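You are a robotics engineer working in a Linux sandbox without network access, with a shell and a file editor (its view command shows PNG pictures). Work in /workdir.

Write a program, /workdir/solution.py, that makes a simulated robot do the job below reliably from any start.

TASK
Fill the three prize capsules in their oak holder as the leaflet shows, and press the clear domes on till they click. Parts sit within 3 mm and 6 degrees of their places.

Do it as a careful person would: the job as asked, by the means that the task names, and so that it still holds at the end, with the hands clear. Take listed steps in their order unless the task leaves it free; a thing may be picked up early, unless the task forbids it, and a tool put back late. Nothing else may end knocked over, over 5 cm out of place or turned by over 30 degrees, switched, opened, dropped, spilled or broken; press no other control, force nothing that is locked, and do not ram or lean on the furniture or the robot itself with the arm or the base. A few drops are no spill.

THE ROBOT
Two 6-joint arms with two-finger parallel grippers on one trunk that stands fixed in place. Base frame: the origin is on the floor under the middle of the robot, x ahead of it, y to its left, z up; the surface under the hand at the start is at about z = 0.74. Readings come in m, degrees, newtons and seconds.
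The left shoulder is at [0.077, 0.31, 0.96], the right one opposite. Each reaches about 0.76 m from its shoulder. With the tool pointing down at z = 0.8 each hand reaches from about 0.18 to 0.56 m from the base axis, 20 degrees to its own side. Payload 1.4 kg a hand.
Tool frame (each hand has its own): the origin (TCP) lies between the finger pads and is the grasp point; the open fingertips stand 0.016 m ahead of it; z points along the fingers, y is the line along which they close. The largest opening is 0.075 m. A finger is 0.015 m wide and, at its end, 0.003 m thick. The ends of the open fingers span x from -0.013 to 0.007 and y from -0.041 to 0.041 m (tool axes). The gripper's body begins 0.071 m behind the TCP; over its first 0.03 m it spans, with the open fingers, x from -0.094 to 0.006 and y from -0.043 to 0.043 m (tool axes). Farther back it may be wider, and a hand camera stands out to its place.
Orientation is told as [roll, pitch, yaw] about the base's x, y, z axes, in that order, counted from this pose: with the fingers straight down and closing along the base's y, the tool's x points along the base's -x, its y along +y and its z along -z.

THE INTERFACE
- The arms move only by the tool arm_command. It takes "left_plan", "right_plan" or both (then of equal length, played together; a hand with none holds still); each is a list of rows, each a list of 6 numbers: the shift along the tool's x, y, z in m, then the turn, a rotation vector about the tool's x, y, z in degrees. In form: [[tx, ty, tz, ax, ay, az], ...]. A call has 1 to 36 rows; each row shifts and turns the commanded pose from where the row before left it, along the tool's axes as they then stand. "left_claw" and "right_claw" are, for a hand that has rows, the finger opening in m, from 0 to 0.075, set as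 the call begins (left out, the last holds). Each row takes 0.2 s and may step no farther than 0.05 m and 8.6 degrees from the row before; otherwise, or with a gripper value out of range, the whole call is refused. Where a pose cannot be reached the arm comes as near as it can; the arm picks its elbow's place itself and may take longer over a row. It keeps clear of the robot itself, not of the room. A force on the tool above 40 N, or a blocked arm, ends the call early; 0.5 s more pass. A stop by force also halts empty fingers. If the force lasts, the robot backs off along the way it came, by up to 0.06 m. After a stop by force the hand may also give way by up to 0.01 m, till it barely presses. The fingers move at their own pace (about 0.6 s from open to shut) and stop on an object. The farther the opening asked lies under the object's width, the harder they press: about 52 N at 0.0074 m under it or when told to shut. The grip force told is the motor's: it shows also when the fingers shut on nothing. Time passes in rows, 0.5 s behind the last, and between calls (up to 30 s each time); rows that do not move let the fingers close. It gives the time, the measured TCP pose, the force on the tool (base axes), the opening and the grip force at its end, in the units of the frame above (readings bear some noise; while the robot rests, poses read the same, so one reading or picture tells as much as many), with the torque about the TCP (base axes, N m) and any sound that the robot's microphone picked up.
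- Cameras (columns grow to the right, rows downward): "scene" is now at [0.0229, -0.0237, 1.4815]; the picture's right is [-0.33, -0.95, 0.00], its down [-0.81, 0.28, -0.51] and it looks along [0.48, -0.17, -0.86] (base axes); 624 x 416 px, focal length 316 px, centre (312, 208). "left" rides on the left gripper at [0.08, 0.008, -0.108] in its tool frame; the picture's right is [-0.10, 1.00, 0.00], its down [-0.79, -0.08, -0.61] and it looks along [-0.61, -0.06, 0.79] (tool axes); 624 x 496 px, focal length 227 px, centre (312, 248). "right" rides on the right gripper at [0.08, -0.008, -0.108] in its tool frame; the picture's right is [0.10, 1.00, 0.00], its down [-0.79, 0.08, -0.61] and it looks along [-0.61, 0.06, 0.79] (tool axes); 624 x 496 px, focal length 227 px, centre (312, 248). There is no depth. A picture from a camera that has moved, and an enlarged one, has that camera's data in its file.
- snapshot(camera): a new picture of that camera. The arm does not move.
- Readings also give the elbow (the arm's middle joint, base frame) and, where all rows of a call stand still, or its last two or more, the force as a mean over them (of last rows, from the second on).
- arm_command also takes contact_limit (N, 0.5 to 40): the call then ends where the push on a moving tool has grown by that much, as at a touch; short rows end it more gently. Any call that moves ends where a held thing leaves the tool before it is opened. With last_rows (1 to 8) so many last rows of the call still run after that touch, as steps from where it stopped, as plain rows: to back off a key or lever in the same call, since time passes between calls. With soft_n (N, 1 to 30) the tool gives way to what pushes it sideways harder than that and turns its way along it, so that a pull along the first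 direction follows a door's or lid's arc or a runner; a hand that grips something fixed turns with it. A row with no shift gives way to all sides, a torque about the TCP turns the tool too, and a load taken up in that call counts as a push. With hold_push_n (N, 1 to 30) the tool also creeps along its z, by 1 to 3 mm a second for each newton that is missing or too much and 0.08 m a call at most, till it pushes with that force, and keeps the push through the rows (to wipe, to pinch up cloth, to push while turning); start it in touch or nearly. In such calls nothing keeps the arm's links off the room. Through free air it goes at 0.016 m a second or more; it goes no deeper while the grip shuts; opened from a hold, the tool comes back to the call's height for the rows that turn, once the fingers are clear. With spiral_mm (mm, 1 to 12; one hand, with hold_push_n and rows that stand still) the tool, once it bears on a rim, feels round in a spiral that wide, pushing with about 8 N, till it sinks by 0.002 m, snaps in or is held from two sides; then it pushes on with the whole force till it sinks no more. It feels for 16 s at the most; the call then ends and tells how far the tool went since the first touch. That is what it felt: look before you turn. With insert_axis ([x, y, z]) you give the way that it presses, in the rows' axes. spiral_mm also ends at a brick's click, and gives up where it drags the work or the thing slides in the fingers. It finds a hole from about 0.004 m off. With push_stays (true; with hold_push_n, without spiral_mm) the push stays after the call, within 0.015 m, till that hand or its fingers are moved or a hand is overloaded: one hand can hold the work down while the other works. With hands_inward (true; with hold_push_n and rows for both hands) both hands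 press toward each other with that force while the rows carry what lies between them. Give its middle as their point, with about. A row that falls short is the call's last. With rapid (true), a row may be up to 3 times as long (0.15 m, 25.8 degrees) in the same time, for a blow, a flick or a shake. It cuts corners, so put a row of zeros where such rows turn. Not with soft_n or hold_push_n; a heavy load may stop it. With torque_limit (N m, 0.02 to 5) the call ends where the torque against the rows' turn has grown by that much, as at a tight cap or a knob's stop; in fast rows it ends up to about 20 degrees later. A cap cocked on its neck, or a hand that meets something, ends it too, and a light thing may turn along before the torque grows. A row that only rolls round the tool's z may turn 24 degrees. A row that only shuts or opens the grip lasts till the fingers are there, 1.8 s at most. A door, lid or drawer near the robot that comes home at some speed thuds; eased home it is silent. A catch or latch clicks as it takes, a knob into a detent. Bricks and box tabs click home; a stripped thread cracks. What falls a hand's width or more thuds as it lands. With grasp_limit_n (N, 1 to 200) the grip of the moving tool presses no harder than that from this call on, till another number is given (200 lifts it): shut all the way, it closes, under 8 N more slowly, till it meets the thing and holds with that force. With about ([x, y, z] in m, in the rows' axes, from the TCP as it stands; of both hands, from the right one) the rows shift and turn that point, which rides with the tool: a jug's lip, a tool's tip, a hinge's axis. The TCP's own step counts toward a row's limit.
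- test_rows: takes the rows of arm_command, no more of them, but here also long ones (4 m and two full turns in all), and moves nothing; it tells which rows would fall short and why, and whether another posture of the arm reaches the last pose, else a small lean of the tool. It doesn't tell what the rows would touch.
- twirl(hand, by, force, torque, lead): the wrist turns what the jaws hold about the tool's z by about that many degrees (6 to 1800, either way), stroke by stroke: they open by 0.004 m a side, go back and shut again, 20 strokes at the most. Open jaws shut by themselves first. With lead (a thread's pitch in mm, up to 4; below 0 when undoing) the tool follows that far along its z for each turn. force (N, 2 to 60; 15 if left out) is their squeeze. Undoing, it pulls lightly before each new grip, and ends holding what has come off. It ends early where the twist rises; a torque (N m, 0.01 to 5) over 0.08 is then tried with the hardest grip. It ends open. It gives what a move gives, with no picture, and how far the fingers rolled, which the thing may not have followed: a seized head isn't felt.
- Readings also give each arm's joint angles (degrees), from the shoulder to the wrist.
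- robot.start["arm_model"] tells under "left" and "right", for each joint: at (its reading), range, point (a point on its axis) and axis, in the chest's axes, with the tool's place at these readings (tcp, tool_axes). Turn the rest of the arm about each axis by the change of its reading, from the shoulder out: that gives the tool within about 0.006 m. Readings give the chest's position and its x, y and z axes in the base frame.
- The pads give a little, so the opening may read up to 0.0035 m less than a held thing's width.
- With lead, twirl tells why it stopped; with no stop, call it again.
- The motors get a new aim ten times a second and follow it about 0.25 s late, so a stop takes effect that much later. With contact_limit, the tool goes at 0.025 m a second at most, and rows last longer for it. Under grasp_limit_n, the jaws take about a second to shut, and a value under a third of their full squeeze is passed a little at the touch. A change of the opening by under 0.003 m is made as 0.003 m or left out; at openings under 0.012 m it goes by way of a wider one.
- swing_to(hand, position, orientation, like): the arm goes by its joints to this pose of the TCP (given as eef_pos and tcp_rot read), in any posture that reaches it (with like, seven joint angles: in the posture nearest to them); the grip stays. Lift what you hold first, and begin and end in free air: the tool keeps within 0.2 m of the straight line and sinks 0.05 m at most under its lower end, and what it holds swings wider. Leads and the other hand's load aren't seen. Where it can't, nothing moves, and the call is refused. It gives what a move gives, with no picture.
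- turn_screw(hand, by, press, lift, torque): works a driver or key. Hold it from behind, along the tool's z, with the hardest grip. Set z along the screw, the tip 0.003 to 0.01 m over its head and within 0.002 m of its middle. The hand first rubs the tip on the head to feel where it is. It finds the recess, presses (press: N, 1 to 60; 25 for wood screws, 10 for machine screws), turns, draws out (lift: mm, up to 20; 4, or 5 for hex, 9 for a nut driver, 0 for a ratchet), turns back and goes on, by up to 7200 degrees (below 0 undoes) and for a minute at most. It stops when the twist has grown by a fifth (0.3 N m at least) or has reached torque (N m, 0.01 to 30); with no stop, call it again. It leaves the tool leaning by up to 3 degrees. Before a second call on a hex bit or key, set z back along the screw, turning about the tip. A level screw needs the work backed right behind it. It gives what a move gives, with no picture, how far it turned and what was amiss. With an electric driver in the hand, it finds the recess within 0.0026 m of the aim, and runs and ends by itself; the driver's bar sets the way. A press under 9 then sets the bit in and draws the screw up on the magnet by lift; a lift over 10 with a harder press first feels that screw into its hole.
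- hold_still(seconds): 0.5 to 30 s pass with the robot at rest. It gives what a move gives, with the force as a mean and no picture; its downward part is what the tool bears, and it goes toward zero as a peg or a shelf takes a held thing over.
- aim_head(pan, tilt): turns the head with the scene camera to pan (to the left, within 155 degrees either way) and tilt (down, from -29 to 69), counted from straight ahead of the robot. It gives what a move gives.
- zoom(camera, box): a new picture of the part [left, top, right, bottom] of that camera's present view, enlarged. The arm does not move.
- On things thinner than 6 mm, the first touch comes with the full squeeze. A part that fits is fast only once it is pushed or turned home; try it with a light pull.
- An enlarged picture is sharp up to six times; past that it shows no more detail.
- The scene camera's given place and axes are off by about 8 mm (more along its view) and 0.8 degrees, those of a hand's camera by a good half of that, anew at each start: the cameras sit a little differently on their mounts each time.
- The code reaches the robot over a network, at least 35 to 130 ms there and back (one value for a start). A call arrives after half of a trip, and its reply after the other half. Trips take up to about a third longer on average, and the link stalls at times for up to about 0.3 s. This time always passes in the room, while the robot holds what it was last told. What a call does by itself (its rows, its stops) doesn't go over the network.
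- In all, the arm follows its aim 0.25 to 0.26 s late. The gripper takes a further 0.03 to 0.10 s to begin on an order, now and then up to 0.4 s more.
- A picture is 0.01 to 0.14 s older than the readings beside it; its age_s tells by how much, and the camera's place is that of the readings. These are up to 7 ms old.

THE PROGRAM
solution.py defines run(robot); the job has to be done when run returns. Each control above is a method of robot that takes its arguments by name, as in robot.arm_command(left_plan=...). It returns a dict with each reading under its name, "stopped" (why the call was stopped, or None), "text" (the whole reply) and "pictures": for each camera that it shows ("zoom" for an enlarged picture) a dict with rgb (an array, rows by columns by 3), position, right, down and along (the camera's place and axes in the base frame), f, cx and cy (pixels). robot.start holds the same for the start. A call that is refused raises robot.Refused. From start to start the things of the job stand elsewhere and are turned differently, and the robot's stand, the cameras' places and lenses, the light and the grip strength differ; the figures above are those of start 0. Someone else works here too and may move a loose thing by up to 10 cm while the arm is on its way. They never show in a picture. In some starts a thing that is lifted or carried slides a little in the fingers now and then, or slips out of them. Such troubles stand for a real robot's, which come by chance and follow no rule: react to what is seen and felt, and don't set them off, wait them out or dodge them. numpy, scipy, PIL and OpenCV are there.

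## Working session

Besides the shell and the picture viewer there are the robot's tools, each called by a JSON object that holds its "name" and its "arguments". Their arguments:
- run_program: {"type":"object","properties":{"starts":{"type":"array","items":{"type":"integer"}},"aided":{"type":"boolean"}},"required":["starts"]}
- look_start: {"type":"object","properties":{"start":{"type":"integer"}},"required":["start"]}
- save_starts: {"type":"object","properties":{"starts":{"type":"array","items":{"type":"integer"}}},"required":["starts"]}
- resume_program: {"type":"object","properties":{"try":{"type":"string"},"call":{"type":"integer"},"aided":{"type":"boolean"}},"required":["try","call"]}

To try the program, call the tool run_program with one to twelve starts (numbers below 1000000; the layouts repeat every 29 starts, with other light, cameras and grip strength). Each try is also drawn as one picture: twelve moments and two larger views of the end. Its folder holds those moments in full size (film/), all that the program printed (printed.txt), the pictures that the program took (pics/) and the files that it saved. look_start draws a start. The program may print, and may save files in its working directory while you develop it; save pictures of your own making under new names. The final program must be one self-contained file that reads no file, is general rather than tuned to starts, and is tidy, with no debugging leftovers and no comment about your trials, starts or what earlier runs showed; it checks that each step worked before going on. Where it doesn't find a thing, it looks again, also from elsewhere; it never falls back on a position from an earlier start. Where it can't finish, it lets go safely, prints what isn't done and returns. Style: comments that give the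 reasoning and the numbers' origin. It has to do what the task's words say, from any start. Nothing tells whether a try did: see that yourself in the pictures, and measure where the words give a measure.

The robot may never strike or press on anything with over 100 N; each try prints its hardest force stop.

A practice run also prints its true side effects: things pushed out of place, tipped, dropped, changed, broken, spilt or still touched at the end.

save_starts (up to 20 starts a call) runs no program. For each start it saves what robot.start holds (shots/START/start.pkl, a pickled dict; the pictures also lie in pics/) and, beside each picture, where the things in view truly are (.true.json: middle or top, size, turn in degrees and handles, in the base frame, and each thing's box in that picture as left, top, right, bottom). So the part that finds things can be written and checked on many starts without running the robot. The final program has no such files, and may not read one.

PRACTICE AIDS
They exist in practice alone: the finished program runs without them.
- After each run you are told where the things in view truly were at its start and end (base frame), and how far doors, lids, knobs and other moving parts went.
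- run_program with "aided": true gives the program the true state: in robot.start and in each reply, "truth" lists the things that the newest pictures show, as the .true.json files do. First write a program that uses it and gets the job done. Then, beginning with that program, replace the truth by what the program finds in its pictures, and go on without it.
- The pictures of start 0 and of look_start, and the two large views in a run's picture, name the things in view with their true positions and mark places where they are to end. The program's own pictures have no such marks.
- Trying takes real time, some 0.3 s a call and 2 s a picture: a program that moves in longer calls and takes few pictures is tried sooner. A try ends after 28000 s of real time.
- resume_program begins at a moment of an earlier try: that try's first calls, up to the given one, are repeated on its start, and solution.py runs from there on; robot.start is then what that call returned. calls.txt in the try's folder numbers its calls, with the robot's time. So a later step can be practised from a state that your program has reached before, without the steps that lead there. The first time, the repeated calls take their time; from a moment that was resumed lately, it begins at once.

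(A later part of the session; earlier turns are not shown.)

```bash
cd /workdir && ls src dev | head -150 && wc -l src/*.py && cat dev/build.sh && cat src/g_job.py
```

```text
dev:
build.sh
c.sh
ex1.py
ex10.py
ex11.py
ex12.py
ex13.py
ex14.py
ex15.py
ex16.py
ex17.py
ex18.py
ex19.py
ex2.py
ex20.py
ex21.py
ex22.py
ex3.py
ex4.py
ex5.py
ex6.py
ex7.py
ex8.py
ex9.py
exc.py
kin.py
log.py
mv.py
p.sh
see.py
show.py
t80.py
t81.py
t82.py
t83.py
t84.py
t85.py
t86.py
t87.py
t88.py
util.py
vis0.py

src:
a_base.py
b_shapes.py
c_vision.py
d_arm.py
e_table.py
f_plan.py
g_job.py
   111 src/a_base.py
   146 src/b_shapes.py
   386 src/c_vision.py
   389 src/d_arm.py
   224 src/e_table.py
   194 src/f_plan.py
   630 src/g_job.py
  2080 total
#!/bin/bash
# usage: dev/build.sh [extra files]
cd /workdir; cat src/[a-z]_*.py "$@" > solution.py; python3 -c "import ast;ast.parse(open('solution.py').read())"
# ---------------------------------------------------------------- handling

def level(where):
    return upright(where[:3, 3], yaw_of(where))


def sight(view, shape, where, reach, height=1.5, tilt=0.5):
    """Fit a thing that is expected within reach of this pose; height and tilt are in doubt by so much."""
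    turns = (-8, 0, 8) if shape in CHARMS.values() else (0,)
    guesses = variants(where, (-1.5 * height, 0, 1.5 * height), turns)
    return hunt(view, shape, guesses, spread(reach / MM, height, tilt, max(turns) + 0.1), reach, 1 * MM)


def sight_on_side(view, shape, where):
    """Fit a charm that stands on its edge, or a cup that lies on the edges of its foot and its band."""
    tilt, spins = (90, range(0, 360 // shape.folds, 24)) if shape in CHARMS.values() else (72, [0])
    guesses = []
    for angles in product(spins, [tilt], range(0, 360, 20)):
        axes = Rotation.from_euler("zyz", angles, degrees=True).as_matrix()
        points = shape.points @ axes.T
        guesses.append(pose(where[:3, 3] - [*points.mean(0)[:2], points[:, 2].min()], axes))
    return hunt(view, shape, guesses, spread(14, 1.5, 6, 10), 16 * MM, 2 * MM)


def in_hand(arm, shape, hold, view):
    """The tool's pose in the axes of the part that it holds, which may have slid since the grasp.

    The fit is made in axes whose y is the fingers' line: flat pads fix the part along that line
    and leave it free to slide and to swivel round it.
    """
    facing = upright([0, 0, 0], heading_of(hold))
    frame = arm.tool @ inverse(hold) @ facing
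    view = view.seen_from(frame)
    charm = shape in CHARMS.values()
    guesses = variants(inverse(facing), (-6, -3, 0, 3, 6), (-8, 0, 8) if charm else (0,))
    sigma = np.r_[np.array([3, 1, 3] if charm else [4, 0.4, 4]) * MM, np.array([1, 2, 4] if charm else [1, 6, 0.1]) * DEG]
    found = None
    for swivel in (0, -10, 10):  # a swivel looks much like a shift, so it is believed only if it fits clearly better
        swivelled = [nudged(guess, [0, 0, 0, 0, swivel * DEG, 0]) for guess in guesses]
        other = hunt(view, shape.lifted if shape is DOME else shape, swivelled, sigma, 6 * MM, 1 * MM)
        if found is None or other.support > found.support + 0.06:
            found = other
        if found.support > 0.9:
            break
    if found.support < (0.3 if shape.clear else 0.45):  # before a light ground, a dome's edges are faint
        raise Trouble("the %s isn't in the hand as it should be" % shape.name)
    return inverse(frame @ found.where) @ arm.tool


def in_mouth(view, seat):
    """Pixels all over the mouth of the cup in this hole."""
    return view.project(apply(seat, np.vstack([ring(radius * MM, CUP_HEIGHT) for radius in (5, 9, 12, 15)])))[None]


def check_grip(arm, shape, hold):
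    """The pads give, so the opening may read up to 3.5 mm less than the part's width."""
    if not -4.5 * MM < arm.width - width_across(shape, np.array([heading_of(hold)]))[0] < 3 * MM:
        raise Trouble("the fingers are %.0f mm apart, which isn't the %s" % (arm.width / MM, shape.name))


def lowest_tip(tool):
    return apply(tool, finger(1, 0)[0])[:, 2].min()


def lower(arm, tool, ready, across, floor=TABLE):
    """Down to the pose, lined up to within across at the height ready above it; False if blocked.

    The fingertips stay above the floor, even if a part that sits high in them has to fall a little.
    """
    above = shifted(tool, UP * ready)
    tool = shifted(tool, UP * max(floor + 2 * MM - lowest_tip(tool), 0))
    arm.line(above, pace=8 * MM)
    if arm.settle(above, across, 2 * MM):
        arm.line(shifted(tool, UP * 6 * MM), pace=5 * MM)  # in one go the soft wrist would dip too far
        if arm.settle(tool, 1.5 * MM, 1.2 * MM) or np.linalg.norm(gap(arm.tool, tool)[:3]) < 4.5 * MM:
            return True  # a touch so late is the ground's
    arm.blocked.append(tool)
    return False


def release(arm, opening):
    arm.open(opening)
    arm.line(shifted(arm.tool, UP * HOVER), pace=10 * MM)


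# ---------------------------------------------------------------- the job

class Job:
    """Every step looks first and acts on what it sees, so it can be repeated till it is done."""

    TRIES = 15
    DIRECT = 5  # a plan that costs more is worth a stop on the way, to change grip or hands

    def __init__(self, robot):
        self.robot, self.head = robot, Head(robot)
        self.arms = [Arm(robot, side) for side in ("left", "right")]
        self.fitted, self.misses, self.room, self.attempt = [], [], None, 0

    # ---- looking

    def park(self, but=None):
        for arm in self.arms:
            if arm is not but:
                arm.park()

    def face_holder(self):
        self.park()
        if not any(self.head.aim(pan, tilt) for pan, tilt in ((0, 58), (0, 52), (12, 60), (-12, 60))):
            raise Trouble("the holder doesn't show")
        return True

    def doubted(self):
        """What the head has taken for a part twice over where the hand then saw none."""
        return [miss for miss in self.misses
                if sum(other.shape is miss.shape and apart(other.where, miss.where) < 8 * MM for other in self.misses) > 1]

    def survey(self, near=0.24, far=0.73):
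        self.park()
        view = self.head.panorama(near, far)
        self.room = Room(view, self.head.holder, things_in(view, self.head.holder, self.fitted, self.doubted()))

    def loose(self, shape=None):
        return [thing for thing in self.room.things[len(self.fitted):] if thing.shape in GRIPS and shape in (None, thing.shape)]

    def find(self, shape):
        """The loose parts of this kind; if the head shows none, it looks wider, and then the hands do."""
        self.survey()
        if not self.loose(shape):
            self.survey(0.12, 0.8)
        for arm in self.arms:
            for tool in arm.viewpoints(self.room.holder, 2):
                if not self.loose(shape):
                    self.park(but=arm)
                    arm.sweep(tool, claw=0.075)
                    view = arm.look(apply(arm.camera, [[-2, -2, 1], [2, 2, 1]]))
                    self.room.things = things_in(view, self.room.holder, self.room.things, self.doubted())
        if not self.loose(shape):
            raise Trouble("no %s shows" % shape.name)
        self.park()
        return [self.close_up(thing) for thing in self.loose(shape)]

    def close_up(self, thing):
        """A charm as the head's sharpest picture shows it, with its loop; other parts as they are."""
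        shape, where = thing
        if shape not in CHARMS.values():
            return thing
        view = self.head.look(around(shape, where, 20 * MM)).behind(self.room.without(where).pieces())
        guesses = variants(where, yaws=np.arange(0, 360 / shape.folds, 12))
        where = level(hunt(view, shape, guesses, spread(5, 0.3, 0.3, 15), 5 * MM, 1 * MM).where)
        ways = ways_round(shape, where)
        return Thing(shape, ways[loop_signs(view, shape, ways).argmax()])

    def see_holder(self, arm, load=()):
        """Where the holder is for this arm just now, backlash and all; it also betters the calibration."""
        holder = self.room.holder
        view = arm.look(around(HOLDER, holder, 5 * MM), self.room.pieces()[1:] + list(load), still=True)
        found = hunt(view, HOLDER, variants(holder, (-2, 0, 2)), spread(3, 2, 0.5, 0.7), 4 * MM, 1 * MM)
        if found.support < 0.65:
            return holder
        seen = inverse(view.camera) @ found.where
        arm.learn(view, found, holder)
        return arm.camera @ seen

    # ---- taking and putting

    def hover(self, arm, tool, opening, thing):
        """Bring the empty hand over this pose; gives where its camera shows the thing from there."""
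        shape, where = thing
        self.park(but=arm)
        travel(arm, self.room, shifted(tool, UP * HOVER), opening)
        if self.in_hole(where):
            arm.rest()
            return level(self.see_holder(arm) @ inverse(self.room.holder) @ where)
        on_holder = where[2, 3] > TABLE + 5 * MM  # then the holder, the room's first piece, hides nothing
        view = arm.look(around(shape, where, 16 * MM), self.room.without(where).pieces()[int(on_holder):])
        if visible_edges(view, shape, where)[-1] < 0.25:
            return where  # what hides it is the holder, and near that the head is right within a millimetre
        found = sight(view, showing(shape, where), where, 14 * MM)
        if found.support < 0.75 and self.set_right(view, thing, max(found.support + 0.1, 0.55)):
            raise Trouble("the %s had to be set upright" % shape.name)
        if found.support < 0.5:
            self.misses.append(thing)
            raise Trouble("the %s isn't where the head saw it" % shape.name)
        return level(found.where)

    def in_hole(self, where):
        return any(apart(where, seat) < 3 * MM for seat in seats(self.room.holder))

    def reach_for(self, thing, plan):
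        return self.hover(plan.arm, thing.where @ plan.hold, plan.opening, thing)

    def grip(self, shape, where, plan, force):
        arm, tool = plan.arm, where @ plan.hold
        if not lower(arm, tool, shape.height - GRIPS[shape].tip + 3 * MM, 1.5 * MM):
            raise Trouble("something is in the fingers' way at the %s" % shape.name)
        if self.in_hole(where):  # shut off its middle, the fingers would roll the cup along the hole's wall
            arm.settle(tool, 0.5 * MM, 2 * MM)
        arm.close(force)
        check_grip(arm, shape, plan.hold)

    def carry(self, thing, plan, put):
        """Take the thing and have it put; if that fails with the thing in hand, it goes back on the table."""
        shape, arm = thing.shape, plan.arm
        self.grip(shape, self.reach_for(thing, plan), plan, GRIPS[shape].force)
        self.room = self.room.without(thing.where)
        try:
            arm.line(shifted(arm.tool, UP * HOVER), pace=10 * MM)
            put(shape, plan)
        except Exception:
            arm.note(self.robot.hold_still(seconds=1))
            if arm.holding:
                self.put_back(shape, plan)
            raise

    def bring(self, shape, plan, rise=HOVER):
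        """Carry the held part to just above its goal; gives the hold as it is now."""
        arm = plan.arm
        load = apply(inverse(plan.hold), shape.points[::7])
        travel(arm, self.room, shifted(plan.goal @ plan.hold, UP * rise), arm.width, load)
        check_grip(arm, shape, plan.hold)
        return self.held(arm, shape, plan.hold)

    def held(self, arm, shape, hold):
        return in_hand(arm, shape, hold, arm.look(around(shape, arm.tool @ inverse(hold), 10 * MM)))

    def set_down(self, shape, plan, careful=True):
        arm = plan.arm
        try:
            hold = self.bring(shape, plan)
        except Trouble:
            if careful:
                raise
            hold = plan.hold
        lower(arm, plan.goal @ hold, 8 * MM, 3 * MM)
        release(arm, plan.opening)

    def put_back(self, shape, plan):
        spot = free_spot([plan.arm], self.room)
        facing = plan.arm.chain.azimuth(spot) - heading_of(plan.hold)
        self.set_down(shape, plan._replace(goal=upright(spot[:3, 3], facing)), careful=False)

    def set_right(self, view, thing, support):
        """A part may have fallen on its side or its head, which only a hand's view tells; gives whether it had."""
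        shape, where = thing
        if shape in (*CUPS.values(), *CHARMS.values()):
            found = sight_on_side(view, shape, where)
            if found.support > max(support, 0.7):
                self.tip_over(Thing(shape, found.where), self.room.without(where))
                return True
        if shape in UPTURNED:
            found = sight(view, UPTURNED[shape], where, 14 * MM)
            if found.support > support:
                fallen = Thing(UPTURNED[shape], level(found.where))
                self.carry(fallen, best_plan(self.arms, self.room, fallen, fallen.where), self.hand_over)
                return True
        return False

    def tip_over(self, thing, room):
        """Pushed, a part on its side only slides; it tips when its foot's upper edge is pressed and drawn."""
        shape, where = thing
        way = where[:3, 2] * [-1, -1, 0] / np.linalg.norm(where[:2, 2])  # from its top toward its foot
        points = apply(where, shape.points)
        edge = points[(points @ (UP + 0.8 * way)).argmax()]
        arm, tool = easiest_pose(self.arms, room, edge + (3 * UP - 2 * way) * MM, TIP, (24, 28, 32), 0)
        self.park(but=arm)
        travel(arm, self.room, shifted(tool, UP * HOVER), 0)
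        lower(arm, tool, 14 * MM, 1 * MM)
        arm.rub(way * 1.2 * shape.radius)

    def hand_over(self, upturned, plan):
        """One wrist can't turn a part over at the table, so the other hand takes it by its other end."""
        giver, taker, shape = plan.arm, self.arms[plan.arm is self.arms[0]], upturned.upright
        where, hold = meeting_poses(giver, FLIP @ plan.hold, taker, shape)
        giver.sweep(where @ FLIP @ plan.hold, pace=25 * MM)
        taker.sweep(where @ shifted(hold, UP * 2 * HOVER), claw=plan.opening)
        taker.line(where @ shifted(hold, UP * HOVER))
        view = taker.look(around(shape, where, 25 * MM)).seen_from(where)
        found = sight(view, shape, np.eye(4), 20 * MM, height=6, tilt=2)  # both arms are far from where they were calibrated
        steps = [where @ level(found.where) @ shifted(hold, UP * rise * MM) for rise in (30, 20, 10, 0)]
        if found.support > 0.4 and all(taker.settle(tool, 2 * MM, 2 * MM) for tool in steps):
            taker.close(GRIPS[shape].force)
        empty, end = (giver, -1) if taker.holding else (taker, 1)
        empty.open(plan.opening)
        empty.line(shifted(empty.tool, where[:3, 2] * end * 2 * HOVER))
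        empty.park()
        if not taker.holding:
            raise Trouble("the %s hand doesn't get hold of the %s" % (taker.side, shape.name))
        self.put_back(shape, plan._replace(arm=taker, hold=hold))

    def relay(self, thing, goal):
        """The plan that takes the thing to a free spot, and the dearer of the two legs' costs."""
        others = self.room.without(thing.where)
        spot = free_spot(self.arms, others)
< truncated lines 358-389 >
... arm.stir(way)
        return reached

    def deliver(self, things, goal, put):
        """Take one of these things to the goal, or else half way; gives whether it got there."""
        plans = [best_plan(self.arms, self.room, thing, goal) for thing in things]
        thing, plan = min(zip(things, plans), key=lambda pair: pair[1].cost)
        if plan.cost > self.DIRECT:
            first, cost = self.relay(thing, goal)
            if cost < plan.cost - 1 or self.is_wedged(thing, first):
                self.move_aside(thing, first)
                return False
        if plan.cost > 40:
            raise Trouble("no hand gets at the %s" % thing.shape.name)
        self.carry(thing, plan, put)
        return True

    # ---- step 0: calibration, and parts that the filled holder would shield

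    def calibrate(self, arm):
        self.survey()
        arm.calibrate(self.room)
        return True

    def clear_shielded(self):
        self.survey()
        spot = free_spot(self.arms, self.room)
        for thing in map(self.close_up, self.loose()):
            done = [(CUPS["pink"], 0), (DOME, CUP_SHOULDER)][:1 + (thing.shape is DOME)]
            later = self.room.having(self.room.things + [Thing(shape, shifted(seat, UP * rise))
                                                         for seat in seats(self.room.holder) for shape, rise in done])
            now, then = (best_plan(self.arms, room, thing, spot) for room in (self.room, later))
            if then.cost > max(self.DIRECT, now.cost + 2) or self.is_wedged(thing, now):
                self.move_aside(thing, now)
                return False
        return True

    # ---- step 1: the cups

    def fit_cup(self, cup, seat):
        self.forget(cup)
        if not self.in_place(cup.seated, seat):
            if not (self.deliver(self.find(cup), seat, self.put_cup) and self.in_place(cup.seated, seat)):
                return False
        self.fitted.append(Thing(cup, seat))
        return True

    def forget(self, shape):
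        self.fitted = [thing for thing in self.fitted if thing.shape is not shape]

    def in_place(self, shape, where):
        """Whether the head shows the thing right there; a cup on its hole's rim would look 5 mm off."""
        self.park()
        view = self.head.look(around(shape, where, 20 * MM))
        found = sight(view, shape, where, 6 * MM, height=0.2)
        coloured = search(view, shape, found.where, 0, 1 * MM)[0] > 0.35
        return found.support > 0.6 and apart(found.where, where) < 2 * MM and coloured

    def put_cup(self, cup, plan):
        arm, holder = plan.arm, self.room.holder
        hold = self.bring(cup, plan, HOLE_DEPTH + 30 * MM)
        self.see_holder(arm, placed(cup, arm.tool @ inverse(hold)))
        # The hole has 1 mm of play. A camera errs most along its line of sight, so a cup that
        # stops on the rim is aimed off that way first, and then across.
        for aside in np.array([[0, 0, 0], [-1, 0, 0], [1, 0, 0], [0, -1, 0], [0, 1, 0]]) * 1.2 * MM:
            view = self.look_at_both(arm, cup, hold, plan.goal)
            hold = in_hand(arm, cup, plan.hold, view)
            found = sight(view.behind(view.blockers + self.room.pieces()[1:] + placed(cup, arm.tool @ inverse(hold))),
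                          HOLDER, holder, 4 * MM)
            if found.support < 0.5:
                raise Trouble("the %s's hole doesn't show" % cup.name)
            tool = shifted(plan.goal, gap(plan.goal, found.where @ inverse(holder) @ plan.goal)[:3]) @ hold
            tool = shifted(tool, turn(UP * heading_of(tool)) @ aside)
            if lower(arm, tool, HOLE_DEPTH + 3 * MM, 0.6 * MM, TABLE + HOLDER_HEIGHT):
                return release(arm, plan.opening - 4 * MM)
            arm.line(shifted(tool, UP * (HOLE_DEPTH + 30 * MM)))
        raise Trouble("the %s doesn't go into its hole" % cup.name)

    def look_at_both(self, arm, shape, hold, goal):
        """One picture of the held part and its goal, so that the arm's errors drop out between them."""
        return arm.look(np.vstack([around(shape, where, 4 * MM) for where in (arm.tool @ inverse(hold), shifted(goal, -UP * 6 * MM))]))

    # ---- step 2: the charms

    def fit_charm(self, charm, cup, seat):
        """Fingers that fit round a charm don't fit into the cup, so it is let go in the mouth.

        It may bounce. Its place is then put right with a fingertip, its turn by turning the cup.
        """
        self.forget(charm)
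        if not self.fit_cup(cup, seat):
            return False
        if not self.filled(charm, seat):
            self.deliver(self.find(charm), shifted(seat, UP * CUP_HEIGHT), self.put_charm)
            return False
        aim, slid = np.zeros(3), False
        for attempt in range(14):
            # Most of the task's 3 mm and 6 degrees is kept back: the cup has 1 mm of play in its
            # hole, and the dome's click may jolt the charm by as much, and by 3 degrees.
            near, straight = (0.8 + 0.07 * attempt) * MM, (2 + 0.1 * attempt) * DEG
            way, where = self.way_home(self.top_view(seat), charm, seat, range(360 // charm.folds))
            angle = wrap(yaw_of(seat) - yaw_of(where))
            if np.linalg.norm(way) < near and abs(angle) < straight:
                # A charm that leans on the wall may look well placed from one side, but not from two.
                way, where = self.way_home(self.mouth_view(seat), charm, seat, [-angle / DEG])
                if np.linalg.norm(way) < near + 0.7 * MM:
                    self.fitted.append(Thing(charm, where))
                    return True
            if np.linalg.norm(way) < near:
                self.turn_cup(seat, angle)
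            else:  # part of a slide's miss comes again, so the next aims off by a third of it
                aim = (aim + way / 3) * slid
                slid = self.slide(Thing(charm, where), way + aim, Thing(cup, seat))
        return False

    def way_home(self, view, charm, seat, yaws):
        """The level shift from the charm to the middle of its cup, and its pose."""
        cup = Thing(self.cup_at(seat), self.see_cup(view, seat))
        where = charm_in(view, charm, cup, yaws)
        return gap(where, cup.where)[:3] * [1, 1, 0], where

    def mouth_view(self, seat):
        self.park()
        return self.head.look(around(CUPS["pink"], seat, 10 * MM))

    def top_view(self, seat):
        """A hand's view into the cup from nearly straight above, squared up by the holder."""
        sight_line = self.arms[0].mount[:3, 3] * [1, 0, 1] + UP * 0.16
        arm, tool = easiest_pose(self.arms, self.room, seat[:3, 3] + UP * 10 * MM, sight_line, (4, 8, 12, 16), 0.03)
        self.park(but=arm)
        travel(arm, self.room, tool, 0.03)
        arm.rest()
        holder = self.see_holder(arm)
        view = arm.look(around(CUPS["pink"], seat, 8 * MM), still=True)
        view.camera = self.room.holder @ inverse(holder) @ view.camera
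        return view

    def filled(self, charm, seat):
        """Seen from the head, a charm fills about a third of the mouth."""
        view = self.mouth_view(seat)
        return sample(view.likeness(charm), in_mouth(view, seat)).mean() > 0.1

    def cup_at(self, seat):
        return next(shape for shape, where in self.fitted if shape in CUPS.values() and apart(where, seat) < 5 * MM)

    def see_cup(self, view, goal, load=()):
        """The pose of the cup under the goal, as this view of the hand's has it."""
        seat = upright([*goal[:2, 3], TABLE + SEAT], yaw_of(self.room.holder))
        cup = self.cup_at(seat).seated
        found = sight(view.behind(view.blockers + list(load)), cup, seat, 4 * MM, height=0.7)
        if found.support < 0.5:
            raise Trouble("the %s doesn't show in its hole" % cup.name)
        return found.where

    def put_charm(self, charm, plan):
        arm = plan.arm
        hold = self.bring(charm, plan, rise=20 * MM)
        self.see_holder(arm, placed(charm, arm.tool @ inverse(hold)))
        hold, goal = self.line_up(charm, plan, hold, 6 * MM)
        # The fingertips stay just above the rim: opened in the mouth, they would wedge and lift the cup.
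        tool = goal @ hold
        tool = shifted(tool, UP * (goal[2, 3] + 1.5 * MM - lowest_tip(tool)))
        arm.line(tool, pace=4 * MM)
        if not arm.settle(tool, 0.5 * MM, 1.2 * MM):
            raise Trouble("the %s doesn't get over its cup" % charm.name)
        release(arm, arm.width + 4 * MM)

    def line_up(self, shape, plan, hold, rise):
        """Hold the part this far above its goal on a cup; gives hold and goal as they show from there."""
        arm = plan.arm
        near = shifted(plan.goal @ hold, UP * rise)
        arm.line(near, pace=8 * MM)
        arm.settle(near, 1.5 * MM, 2 * MM)
        view = self.look_at_both(arm, shape, hold, plan.goal)
        hold = in_hand(arm, shape, plan.hold, view)
        cup = self.see_cup(view, plan.goal, [] if shape.clear else placed(shape, arm.tool @ inverse(hold)))
        return hold, upright(cup[:3, 3] + UP * (plan.goal[2, 3] - TABLE - SEAT), yaw_of(plan.goal))

    def turn_cup(self, seat, angle):
        cup = self.cup_at(seat)
        plan, angle = turning_plan(self.arms, self.room, Thing(cup, seat), angle)
        arm = plan.arm
        where = self.reach_for(Thing(cup, seat), plan)
        self.grip(cup, where, plan, 12)
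        hold = inverse(where) @ arm.tool
        for share in np.linspace(0, 1, int(abs(angle) / (12 * DEG)) + 2)[1:]:
            arm.line(where @ upright([0, 0, 0], angle * share) @ hold)
        release(arm, plan.opening)

    # ---- step 3: the domes

    def fit_dome(self, charm, cup, seat):
        """Coming down, a dome may catch on the rim or jolt the charm, so both are checked before it is pressed."""
        goal = shifted(seat, UP * CUP_SHOULDER)
        if not self.covered(seat):
            self.forget_click()
            if self.still_home(charm, seat) or self.fit_charm(charm, cup, seat):
                self.deliver(self.find(DOME), goal, self.put_dome)
            return False
        self.survey()
        dome = Thing(DOME, level(sight(self.mouth_view(seat), DOME, goal, 20 * MM, height=0.2).where))
        self.room.things.append(dome)
        off, angle = self.charm_off(self.top_view(seat), charm, seat)
        if not any(arm.clicked for arm in self.arms):
            if apart(dome.where, goal) < 4 * MM and off < (2.2 + 0.1 * self.attempt) * MM:
                self.press_dome(Thing(DOME, goal))
            else:
                self.carry(dome, best_plan(self.arms, self.room, dome, free_spot(self.arms, self.room)), self.set_down)
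        elif abs(angle) > (3 + 0.2 * self.attempt) * DEG:  # the shut capsule can still be turned
            self.turn_cup(seat, angle)
        else:
            self.forget_click()
            self.fitted.append(Thing(DOME, goal))
            return True
        return False

    def forget_click(self):
        for arm in self.arms:
            arm.clicked = False

    def covered(self, seat):
        """A dome is milky: it takes the chroma in the mouth from about 0.6 down to 0.1."""
        view = self.mouth_view(seat)
        return np.median(sample(view.chroma, in_mouth(view, seat))) < 0.33

    def charm_off(self, view, charm, seat):
        """How far a fitted charm has strayed, and the turn back; its loop needn't show for that."""
        where = charm_in(view, charm, Thing(self.cup_at(seat), seat), range(-30, 31))
        return apart(where, seat), wrap((yaw_of(seat) - yaw_of(where)) * charm.folds) / charm.folds

    def still_home(self, charm, seat):
        if not self.filled(charm, seat):
            return False
        off, angle = self.charm_off(self.mouth_view(seat), charm, seat)
        return off < 2.2 * MM and abs(angle) < 4.5 * DEG

    def put_dome(self, dome, plan):
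        hold = self.bring(dome, plan)
        self.see_holder(plan.arm, placed(dome, plan.arm.tool @ inverse(hold)))
        self.drop_dome(plan, hold, 14 * MM)

    def drop_dome(self, plan, hold, rise):
        """Held, a dome jams on the spigot's edge; let go just above it, it slides on by itself."""
        arm = plan.arm
        hold, goal = self.line_up(DOME, plan, hold, rise)
        tool = shifted(goal @ hold, UP * 8.5 * MM)
        arm.line(tool, pace=4 * MM)
        if not arm.settle(tool, 0.4 * MM, 1.2 * MM):
            raise Trouble("the dome doesn't get over its cup")
        release(arm, plan.opening - 4 * MM)

    def press_dome(self, dome):
        """Push fits go home under 6 to 30 N; the grip has to be firm enough to pass that on."""
        plan = best_plan(self.arms, self.room, dome, dome.where)._replace(goal=dome.where)
        where = self.reach_for(dome, plan)
        self.grip(DOME, shifted(where, UP * 2 * MM), plan, 40)
        plan.arm.press(where[:3, 3], (6, 12, 16, 19, 22, 25, 28, 32))
        if plan.arm.clicked:
            release(plan.arm, plan.opening)
        else:  # it sits askew: up and on again, but by less than the hole's depth, as the cup may come along
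            self.drop_dome(plan, plan.hold, 8 * MM)

    # ---- all steps

    def steps(self):
        """The steps in the leaflet's order, as (what it brings about, method, arguments)."""
        yield "the holder found", self.face_holder, ()
        for arm in self.arms:
            yield "the %s arm calibrated" % arm.side, self.calibrate, (arm,)
        yield "all parts within reach", self.clear_shielded, ()
        places = list(zip(LEAFLET, seats(self.head.holder)))
        for (colour, _), seat in places:
            yield "the %s cup in its hole" % colour, self.fit_cup, (CUPS[colour], seat)
        for (colour, charm), seat in places:
            yield "the %s in the %s cup" % (charm, colour), self.fit_charm, (CHARMS[charm], CUPS[colour], seat)
        for (colour, charm), seat in places:
            yield "a dome clicked on the %s cup" % colour, self.fit_dome, (CHARMS[charm], CUPS[colour], seat)

    def achieve(self, step, arguments):
        for arm in self.arms:
            arm.blocked = []
        for self.attempt in range(self.TRIES):
            try:
                if step(*arguments):
                    return True
            except Exception as trouble:  # a refused call, or a fit that breaks down, is met the same way
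                print("Trying again:", trouble)
                self.let_go()
        return False

    def let_go(self):
        """Whatever the fingers are still shut on stands on something, or is gone."""
        for arm in self.arms:
            if arm.holding:
                arm.open(arm.width + 10 * MM)


def run(robot):
    job = Job(robot)
    for aim, step, arguments in job.steps():
        if not job.achieve(step, arguments):
            print("Not done: %s, and what comes after it." % aim)
            break
    else:
        print("Done: three capsules are filled and clicked shut.")
    job.park()
```

```bash
cd /workdir && cat src/a_base.py src/b_shapes.py
```

```text
"""Fill three prize capsules in their oak holder and click the domes on.

The head camera maps the table, with the holder as its yardstick. The arms' readings are
degrees off, so each arm is calibrated by looking at the holder, and every grasp and every
fit is aimed with the hand camera, which sees part, fingers and holder in one picture.
Lengths are in m and angles in radians unless a name or comment says otherwise.
"""
import copy
from collections import namedtuple
from itertools import product

import cv2
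import numpy as np
from scipy.ndimage import maximum_filter1d
from scipy.optimize import least_squares
from scipy.spatial import ConvexHull
from scipy.spatial.transform import Rotation

MM = 0.001
DEG = np.pi / 180
UP = np.array([0.0, 0.0, 1.0])
POINTING_DOWN = np.diag([-1.0, 1.0, -1.0])  # the tool's axes at zero roll, pitch and yaw
TABLE = 0.74  # height of the table top, from the task

# The leaflet, from left to right as one faces the holder's label: cup colour and its charm.
# It shows each charm in the middle of its cup, with the loop pointing away from the label.
LEAFLET = (("pink", "star"), ("green", "heart"), ("blue", "flower"))

# Sizes of the holder and the parts, measured in enlarged pictures.
HOLDER_HALF = (36.3 * MM, 125.3 * MM)
HOLDER_HEIGHT = 20 * MM
HOLE_PITCH, HOLE_RADIUS, HOLE_DEPTH = 75 * MM, 18.3 * MM, 9 * MM
CUP_HEIGHT, CUP_SHOULDER, CUP_FLOOR, CUP_MOUTH = 28 * MM, 22 * MM, 3 * MM, 18 * MM
SEAT = HOLDER_HEIGHT - HOLE_DEPTH  # a cup's foot in its hole, above the table


class Trouble(Exception):
    """A step didn't work; the job looks at the table again and retries."""


# ---------------------------------------------------------------- poses (4 x 4 matrices)

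def turn(vector):
    """Rotation matrix of a rotation vector."""
    return cv2.Rodrigues(np.asarray(vector, float))[0]


def turn_of(matrix):
    return Rotation.from_matrix(matrix).as_rotvec()


def pose(position=(0, 0, 0), rotation=np.eye(3)):
    result = np.eye(4)
    result[:3, :3], result[:3, 3] = rotation, position
    return result


def inverse(t):
    return pose(-t[:3, :3].T @ t[:3, 3], t[:3, :3].T)


def apply(t, points):
    return np.asarray(points) @ t[:3, :3].T + t[:3, 3]


def nudged(t, step):
    """The pose shifted by step[:3] and turned about its own origin by step[3:] (world axes)."""
    return pose(t[:3, 3] + step[:3], turn(step[3:]) @ t[:3, :3])


def shifted(t, shift):
    return pose(t[:3, 3] + shift, t[:3, :3])


def gap(start, end):
    """The step that nudges one pose into another."""
    return np.r_[end[:3, 3] - start[:3, 3], turn_of(end[:3, :3] @ start[:3, :3].T)]


def upright(position, yaw=0.0):
    return pose(position, turn(UP * yaw))


def yaw_of(t):
    return np.arctan2(t[1, 0], t[0, 0])


def tilt_of(t):
    return np.arccos(np.clip(t[2, 2], -1, 1))


def wrap(angle):
    return (angle + np.pi) % (2 * np.pi) - np.pi


def apart(a, b):
    """Horizontal distance of two poses."""
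    return np.linalg.norm(a[:2, 3] - b[:2, 3])


def spread(across, height, tilt, yaw):
    """Standard deviations of a pose, from mm and degrees."""
    return np.array([across * MM, across * MM, height * MM, tilt * DEG, tilt * DEG, yaw * DEG])


def tool_pose(reply, side):
    """The TCP's pose as the motors read it."""
    angles = Rotation.from_euler("xyz", reply[side + "_tcp_rot"], degrees=True)
    return pose(reply[side + "_eef_pos"], angles.as_matrix() @ POINTING_DOWN)


# ---------------------------------------------------------------- shapes

def faces_of(piece):
    """The planes that bound a convex piece."""
    return np.unique(ConvexHull(piece).equations.round(9), axis=0)


class Shape:
    """A thing as convex pieces (for its outline) and closed edges that show from above.

    The origin lies in the middle of its foot. colour is (hue, its range, least chroma), the
    hue in degrees after white balance. signs tells for each piece and crease whether it is
    whiter (1) or darker (-1) inside; clear pieces don't hide each other. Edges below z = cut
    don't count.
    """

    def __init__(self, name, pieces, creases=(), colour=None, signs=None, clear=False, cut=-np.inf):
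        self.name, self.pieces, self.creases = name, pieces, creases
        self.colour, self.signs, self.clear, self.cut = colour, signs, clear, cut
        self.solids = [] if clear else [faces_of(piece) for piece in pieces]
        self.points = np.vstack(pieces)
        self.height = self.points[:, 2].max()
        self.radius = np.hypot(self.points[:, 0], self.points[:, 1]).max()


def ring(radius, z, y=0.0, count=48):
    angle = np.linspace(0, 2 * np.pi, count, endpoint=False)
    return np.c_[radius * np.cos(angle), y + radius * np.sin(angle), np.full(count, z)]


def lathe(*profile):
    """A convex round piece from (radius, height) pairs in mm."""
    return np.vstack([ring(r * MM, z * MM) for r, z in profile])


def holder_shape():
    """Only its top face counts: the lower edges melt into the shadow beside them."""
    top = np.array([[x * HOLDER_HALF[0], y * HOLDER_HALF[1], HOLDER_HEIGHT]
                    for x, y in ((-1, -1), (1, -1), (1, 1), (-1, 1))])
    holes = [ring(HOLE_RADIUS, HOLDER_HEIGHT, k * HOLE_PITCH) for k in (1, 0, -1)]
    return Shape("holder", [np.vstack([top, top - UP * HOLDER_HEIGHT])], [top] + holes, cut=HOLDER_HEIGHT - 0.1 * MM)


def cup_shape(name, hue, hue_range):
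    """A foot, a wider band and the spigot that takes the dome; in a hole the foot is hidden."""
    foot, band = lathe((17.1, 0), (18, 1), (18, 12.9)), lathe((22, 12.9), (22, 22))
    spigot = lathe((19.65, 22), (19.65, 26.8), (18.6, 28))
    creases = [ring(CUP_MOUTH, CUP_HEIGHT), ring(19.65 * MM, CUP_SHOULDER), ring(22 * MM, CUP_SHOULDER)]
    shape = Shape(name, [foot, band, spigot], creases + [ring(22 * MM, 12.9 * MM)], (hue, hue_range, 0.22))
    shape.seated = Shape(name, [band, spigot], creases, shape.colour)
    return shape


def dome_shape():
    """A short tube under a flattened half ball.

    On the table its inner wall shows through the outer one. Off it, its rim is a white ring,
    and white edges show some 0.1 mm wider than they are.
    """
    angles = np.linspace(0, 88 * DEG, 14)
    walls = [lathe((rim, 0), *zip(r * np.cos(angles), 11.8 + (top - 11.8) * np.sin(angles)))
             for rim, r, top in ((22, 22, 28), (20, 20.7, 26.8))]
    shape = Shape("dome", walls, clear=True)
    shape.lifted = Shape("dome", [walls[0] * 22.1 / 22], [ring(22.1 * MM, 0), ring(20.1 * MM, 0)],
                         signs=(1, 1, -1), clear=True)
    return shape


def upturned_shape(shape, *creases):
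    """A cup or dome that has fallen on its head; the creases are (radius, height) pairs in mm."""
    upturned = Shape("upturned " + shape.name, [apply(FLIP, piece) for piece in shape.pieces],
                     [lathe(crease) for crease in creases], shape.colour, clear=shape.clear)
    upturned.upright = shape
    return upturned


def charm_shape(name, sectors, loop, hue, hue_range, core=0):
    """A puffy charm from its outline: convex sectors (mm) round x = core, with the loop toward +x.

    Toward both faces the outline shrinks round that point.
    """
    layers = ((0, 0.72), (0.5, 0.845), (3.6, 1), (8.4, 1), (11.5, 0.845), (12, 0.72))
    pieces = [np.vstack([np.c_[sector * scale + [core, 0], np.full(len(sector), z)] for z, scale in layers]) * MM
              for sector in sectors]
    shape = Shape(name, pieces, (), (hue, hue_range, 0.3))
    shape.face = [(sector * 0.87 + [core, 0]) * MM for sector in sectors]  # the lit top
    shape.loop = np.array([loop, 0, 6]) * MM
    shape.folds = 1 if core else 5  # so many ways round it has the same outline
    return shape


def five_fold(first, radii):
    """Five like sectors; the radii (mm) spread evenly over 72 degrees from the first angle on."""
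    return [np.vstack([[0, 0], np.c_[radii * np.cos(a), radii * np.sin(a)]])
            for a in (np.linspace(first + 72 * k, first + 72 * (k + 1), len(radii)) * DEG for k in range(5))]


def heart_sectors():
    """The common heart curve, cut where it is hollow."""
    t = np.linspace(0, np.pi, 25)
    x = (13 * np.cos(t) - 5 * np.cos(2 * t) - 2 * np.cos(3 * t) - np.cos(4 * t)) * 0.79
    left, right = (np.c_[x, 16 * np.sin(t) ** 3 * 0.73 * side] for side in (1, -1))
    parts = (left[:18], right[:18], left[17:21], right[17:21], np.vstack([left[20:], right[20:]]))
    return [np.vstack([[0, 0], part]) for part in parts]


HOLDER = holder_shape()
DOME = dome_shape()
# The dispenser's clear tube is no part of the job, but it is tall and its collar looks like a dome.
TUBE = Shape("tube", [lathe((14, 0), (14, 70.6)), lathe((20.1, 70.6), (20.1, 75.6)), lathe((17.2, 75.6), (17.2, 82))],
             [ring(15 * MM, 82 * MM)])
CUPS = {"pink": cup_shape("pink cup", 338, 16), "blue": cup_shape("blue cup", 217, 22),
        "green": cup_shape("green cup", 126, 17)}  # the dispenser's catch cup has hue 148
FLIP = pose(UP * CUP_HEIGHT, np.diag([1.0, -1.0, -1.0]))  # turns a cup over in its place, or a dome, which is as high
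UPTURNED = {DOME: upturned_shape(DOME, (22, 28), (20, 28)),
            **{cup: upturned_shape(cup, (17.9, 27), (18, 18), (22, 15)) for cup in CUPS.values()}}
PETAL = np.array([7.4, 9.95, 10.95, 11.6, 11.8, 11.6, 10.95, 9.95, 7.4])
CHARMS = {"star": charm_shape("star", five_fold(-36, np.array([6.3, 12.05, 6.3])), 13, 49, 10),
          "heart": charm_shape("heart", heart_sectors(), 10, 357, 9, core=2),
          "flower": charm_shape("flower", five_fold(-18, PETAL), 13, 20, 10)}


def finger(side, opening):
    """A finger in tool axes, as seen from the side: a wedge whose +x edge is straight.

    Each row is a cut: z, the slanting edge's x and the thickness, in mm.
    """
    cuts = ((16.5, -5, 2.9), (-10, -28, 7.6), (-37, -56, 18), (-50, -92, 24), (-71, -92, 24))
    corners = [np.array([[x, side * (opening / MM / 2 + y), z] for x in (6, far) for y in (0, thick)])
               for z, far, thick in cuts]
    return [np.vstack(pair) * MM for pair in zip(corners, corners[1:])]


def hand_pieces(opening):
    """What hides things from the hand camera: both fingers and the gripper's body."""
    body = np.array([[x, y, z] for x in (6, -94) for y in (-50, 50) for z in (-62, -90)]) * MM
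    return finger(1, opening) + finger(-1, opening) + [body]


def rim_pieces(cup):
    """A flat collar round the mouth of a cup at this pose: it hides what the cup's wall hides."""
    inner, outer = (ring(radius, CUP_HEIGHT, count=16) for radius in (CUP_MOUTH + 0.8 * MM, 60 * MM))
    sectors = np.stack([inner, outer, np.roll(inner, 1, 0), np.roll(outer, 1, 0)], 1)
    return [apply(cup, np.vstack([sector, sector - UP * 0.2 * MM])) for sector in sectors]
```

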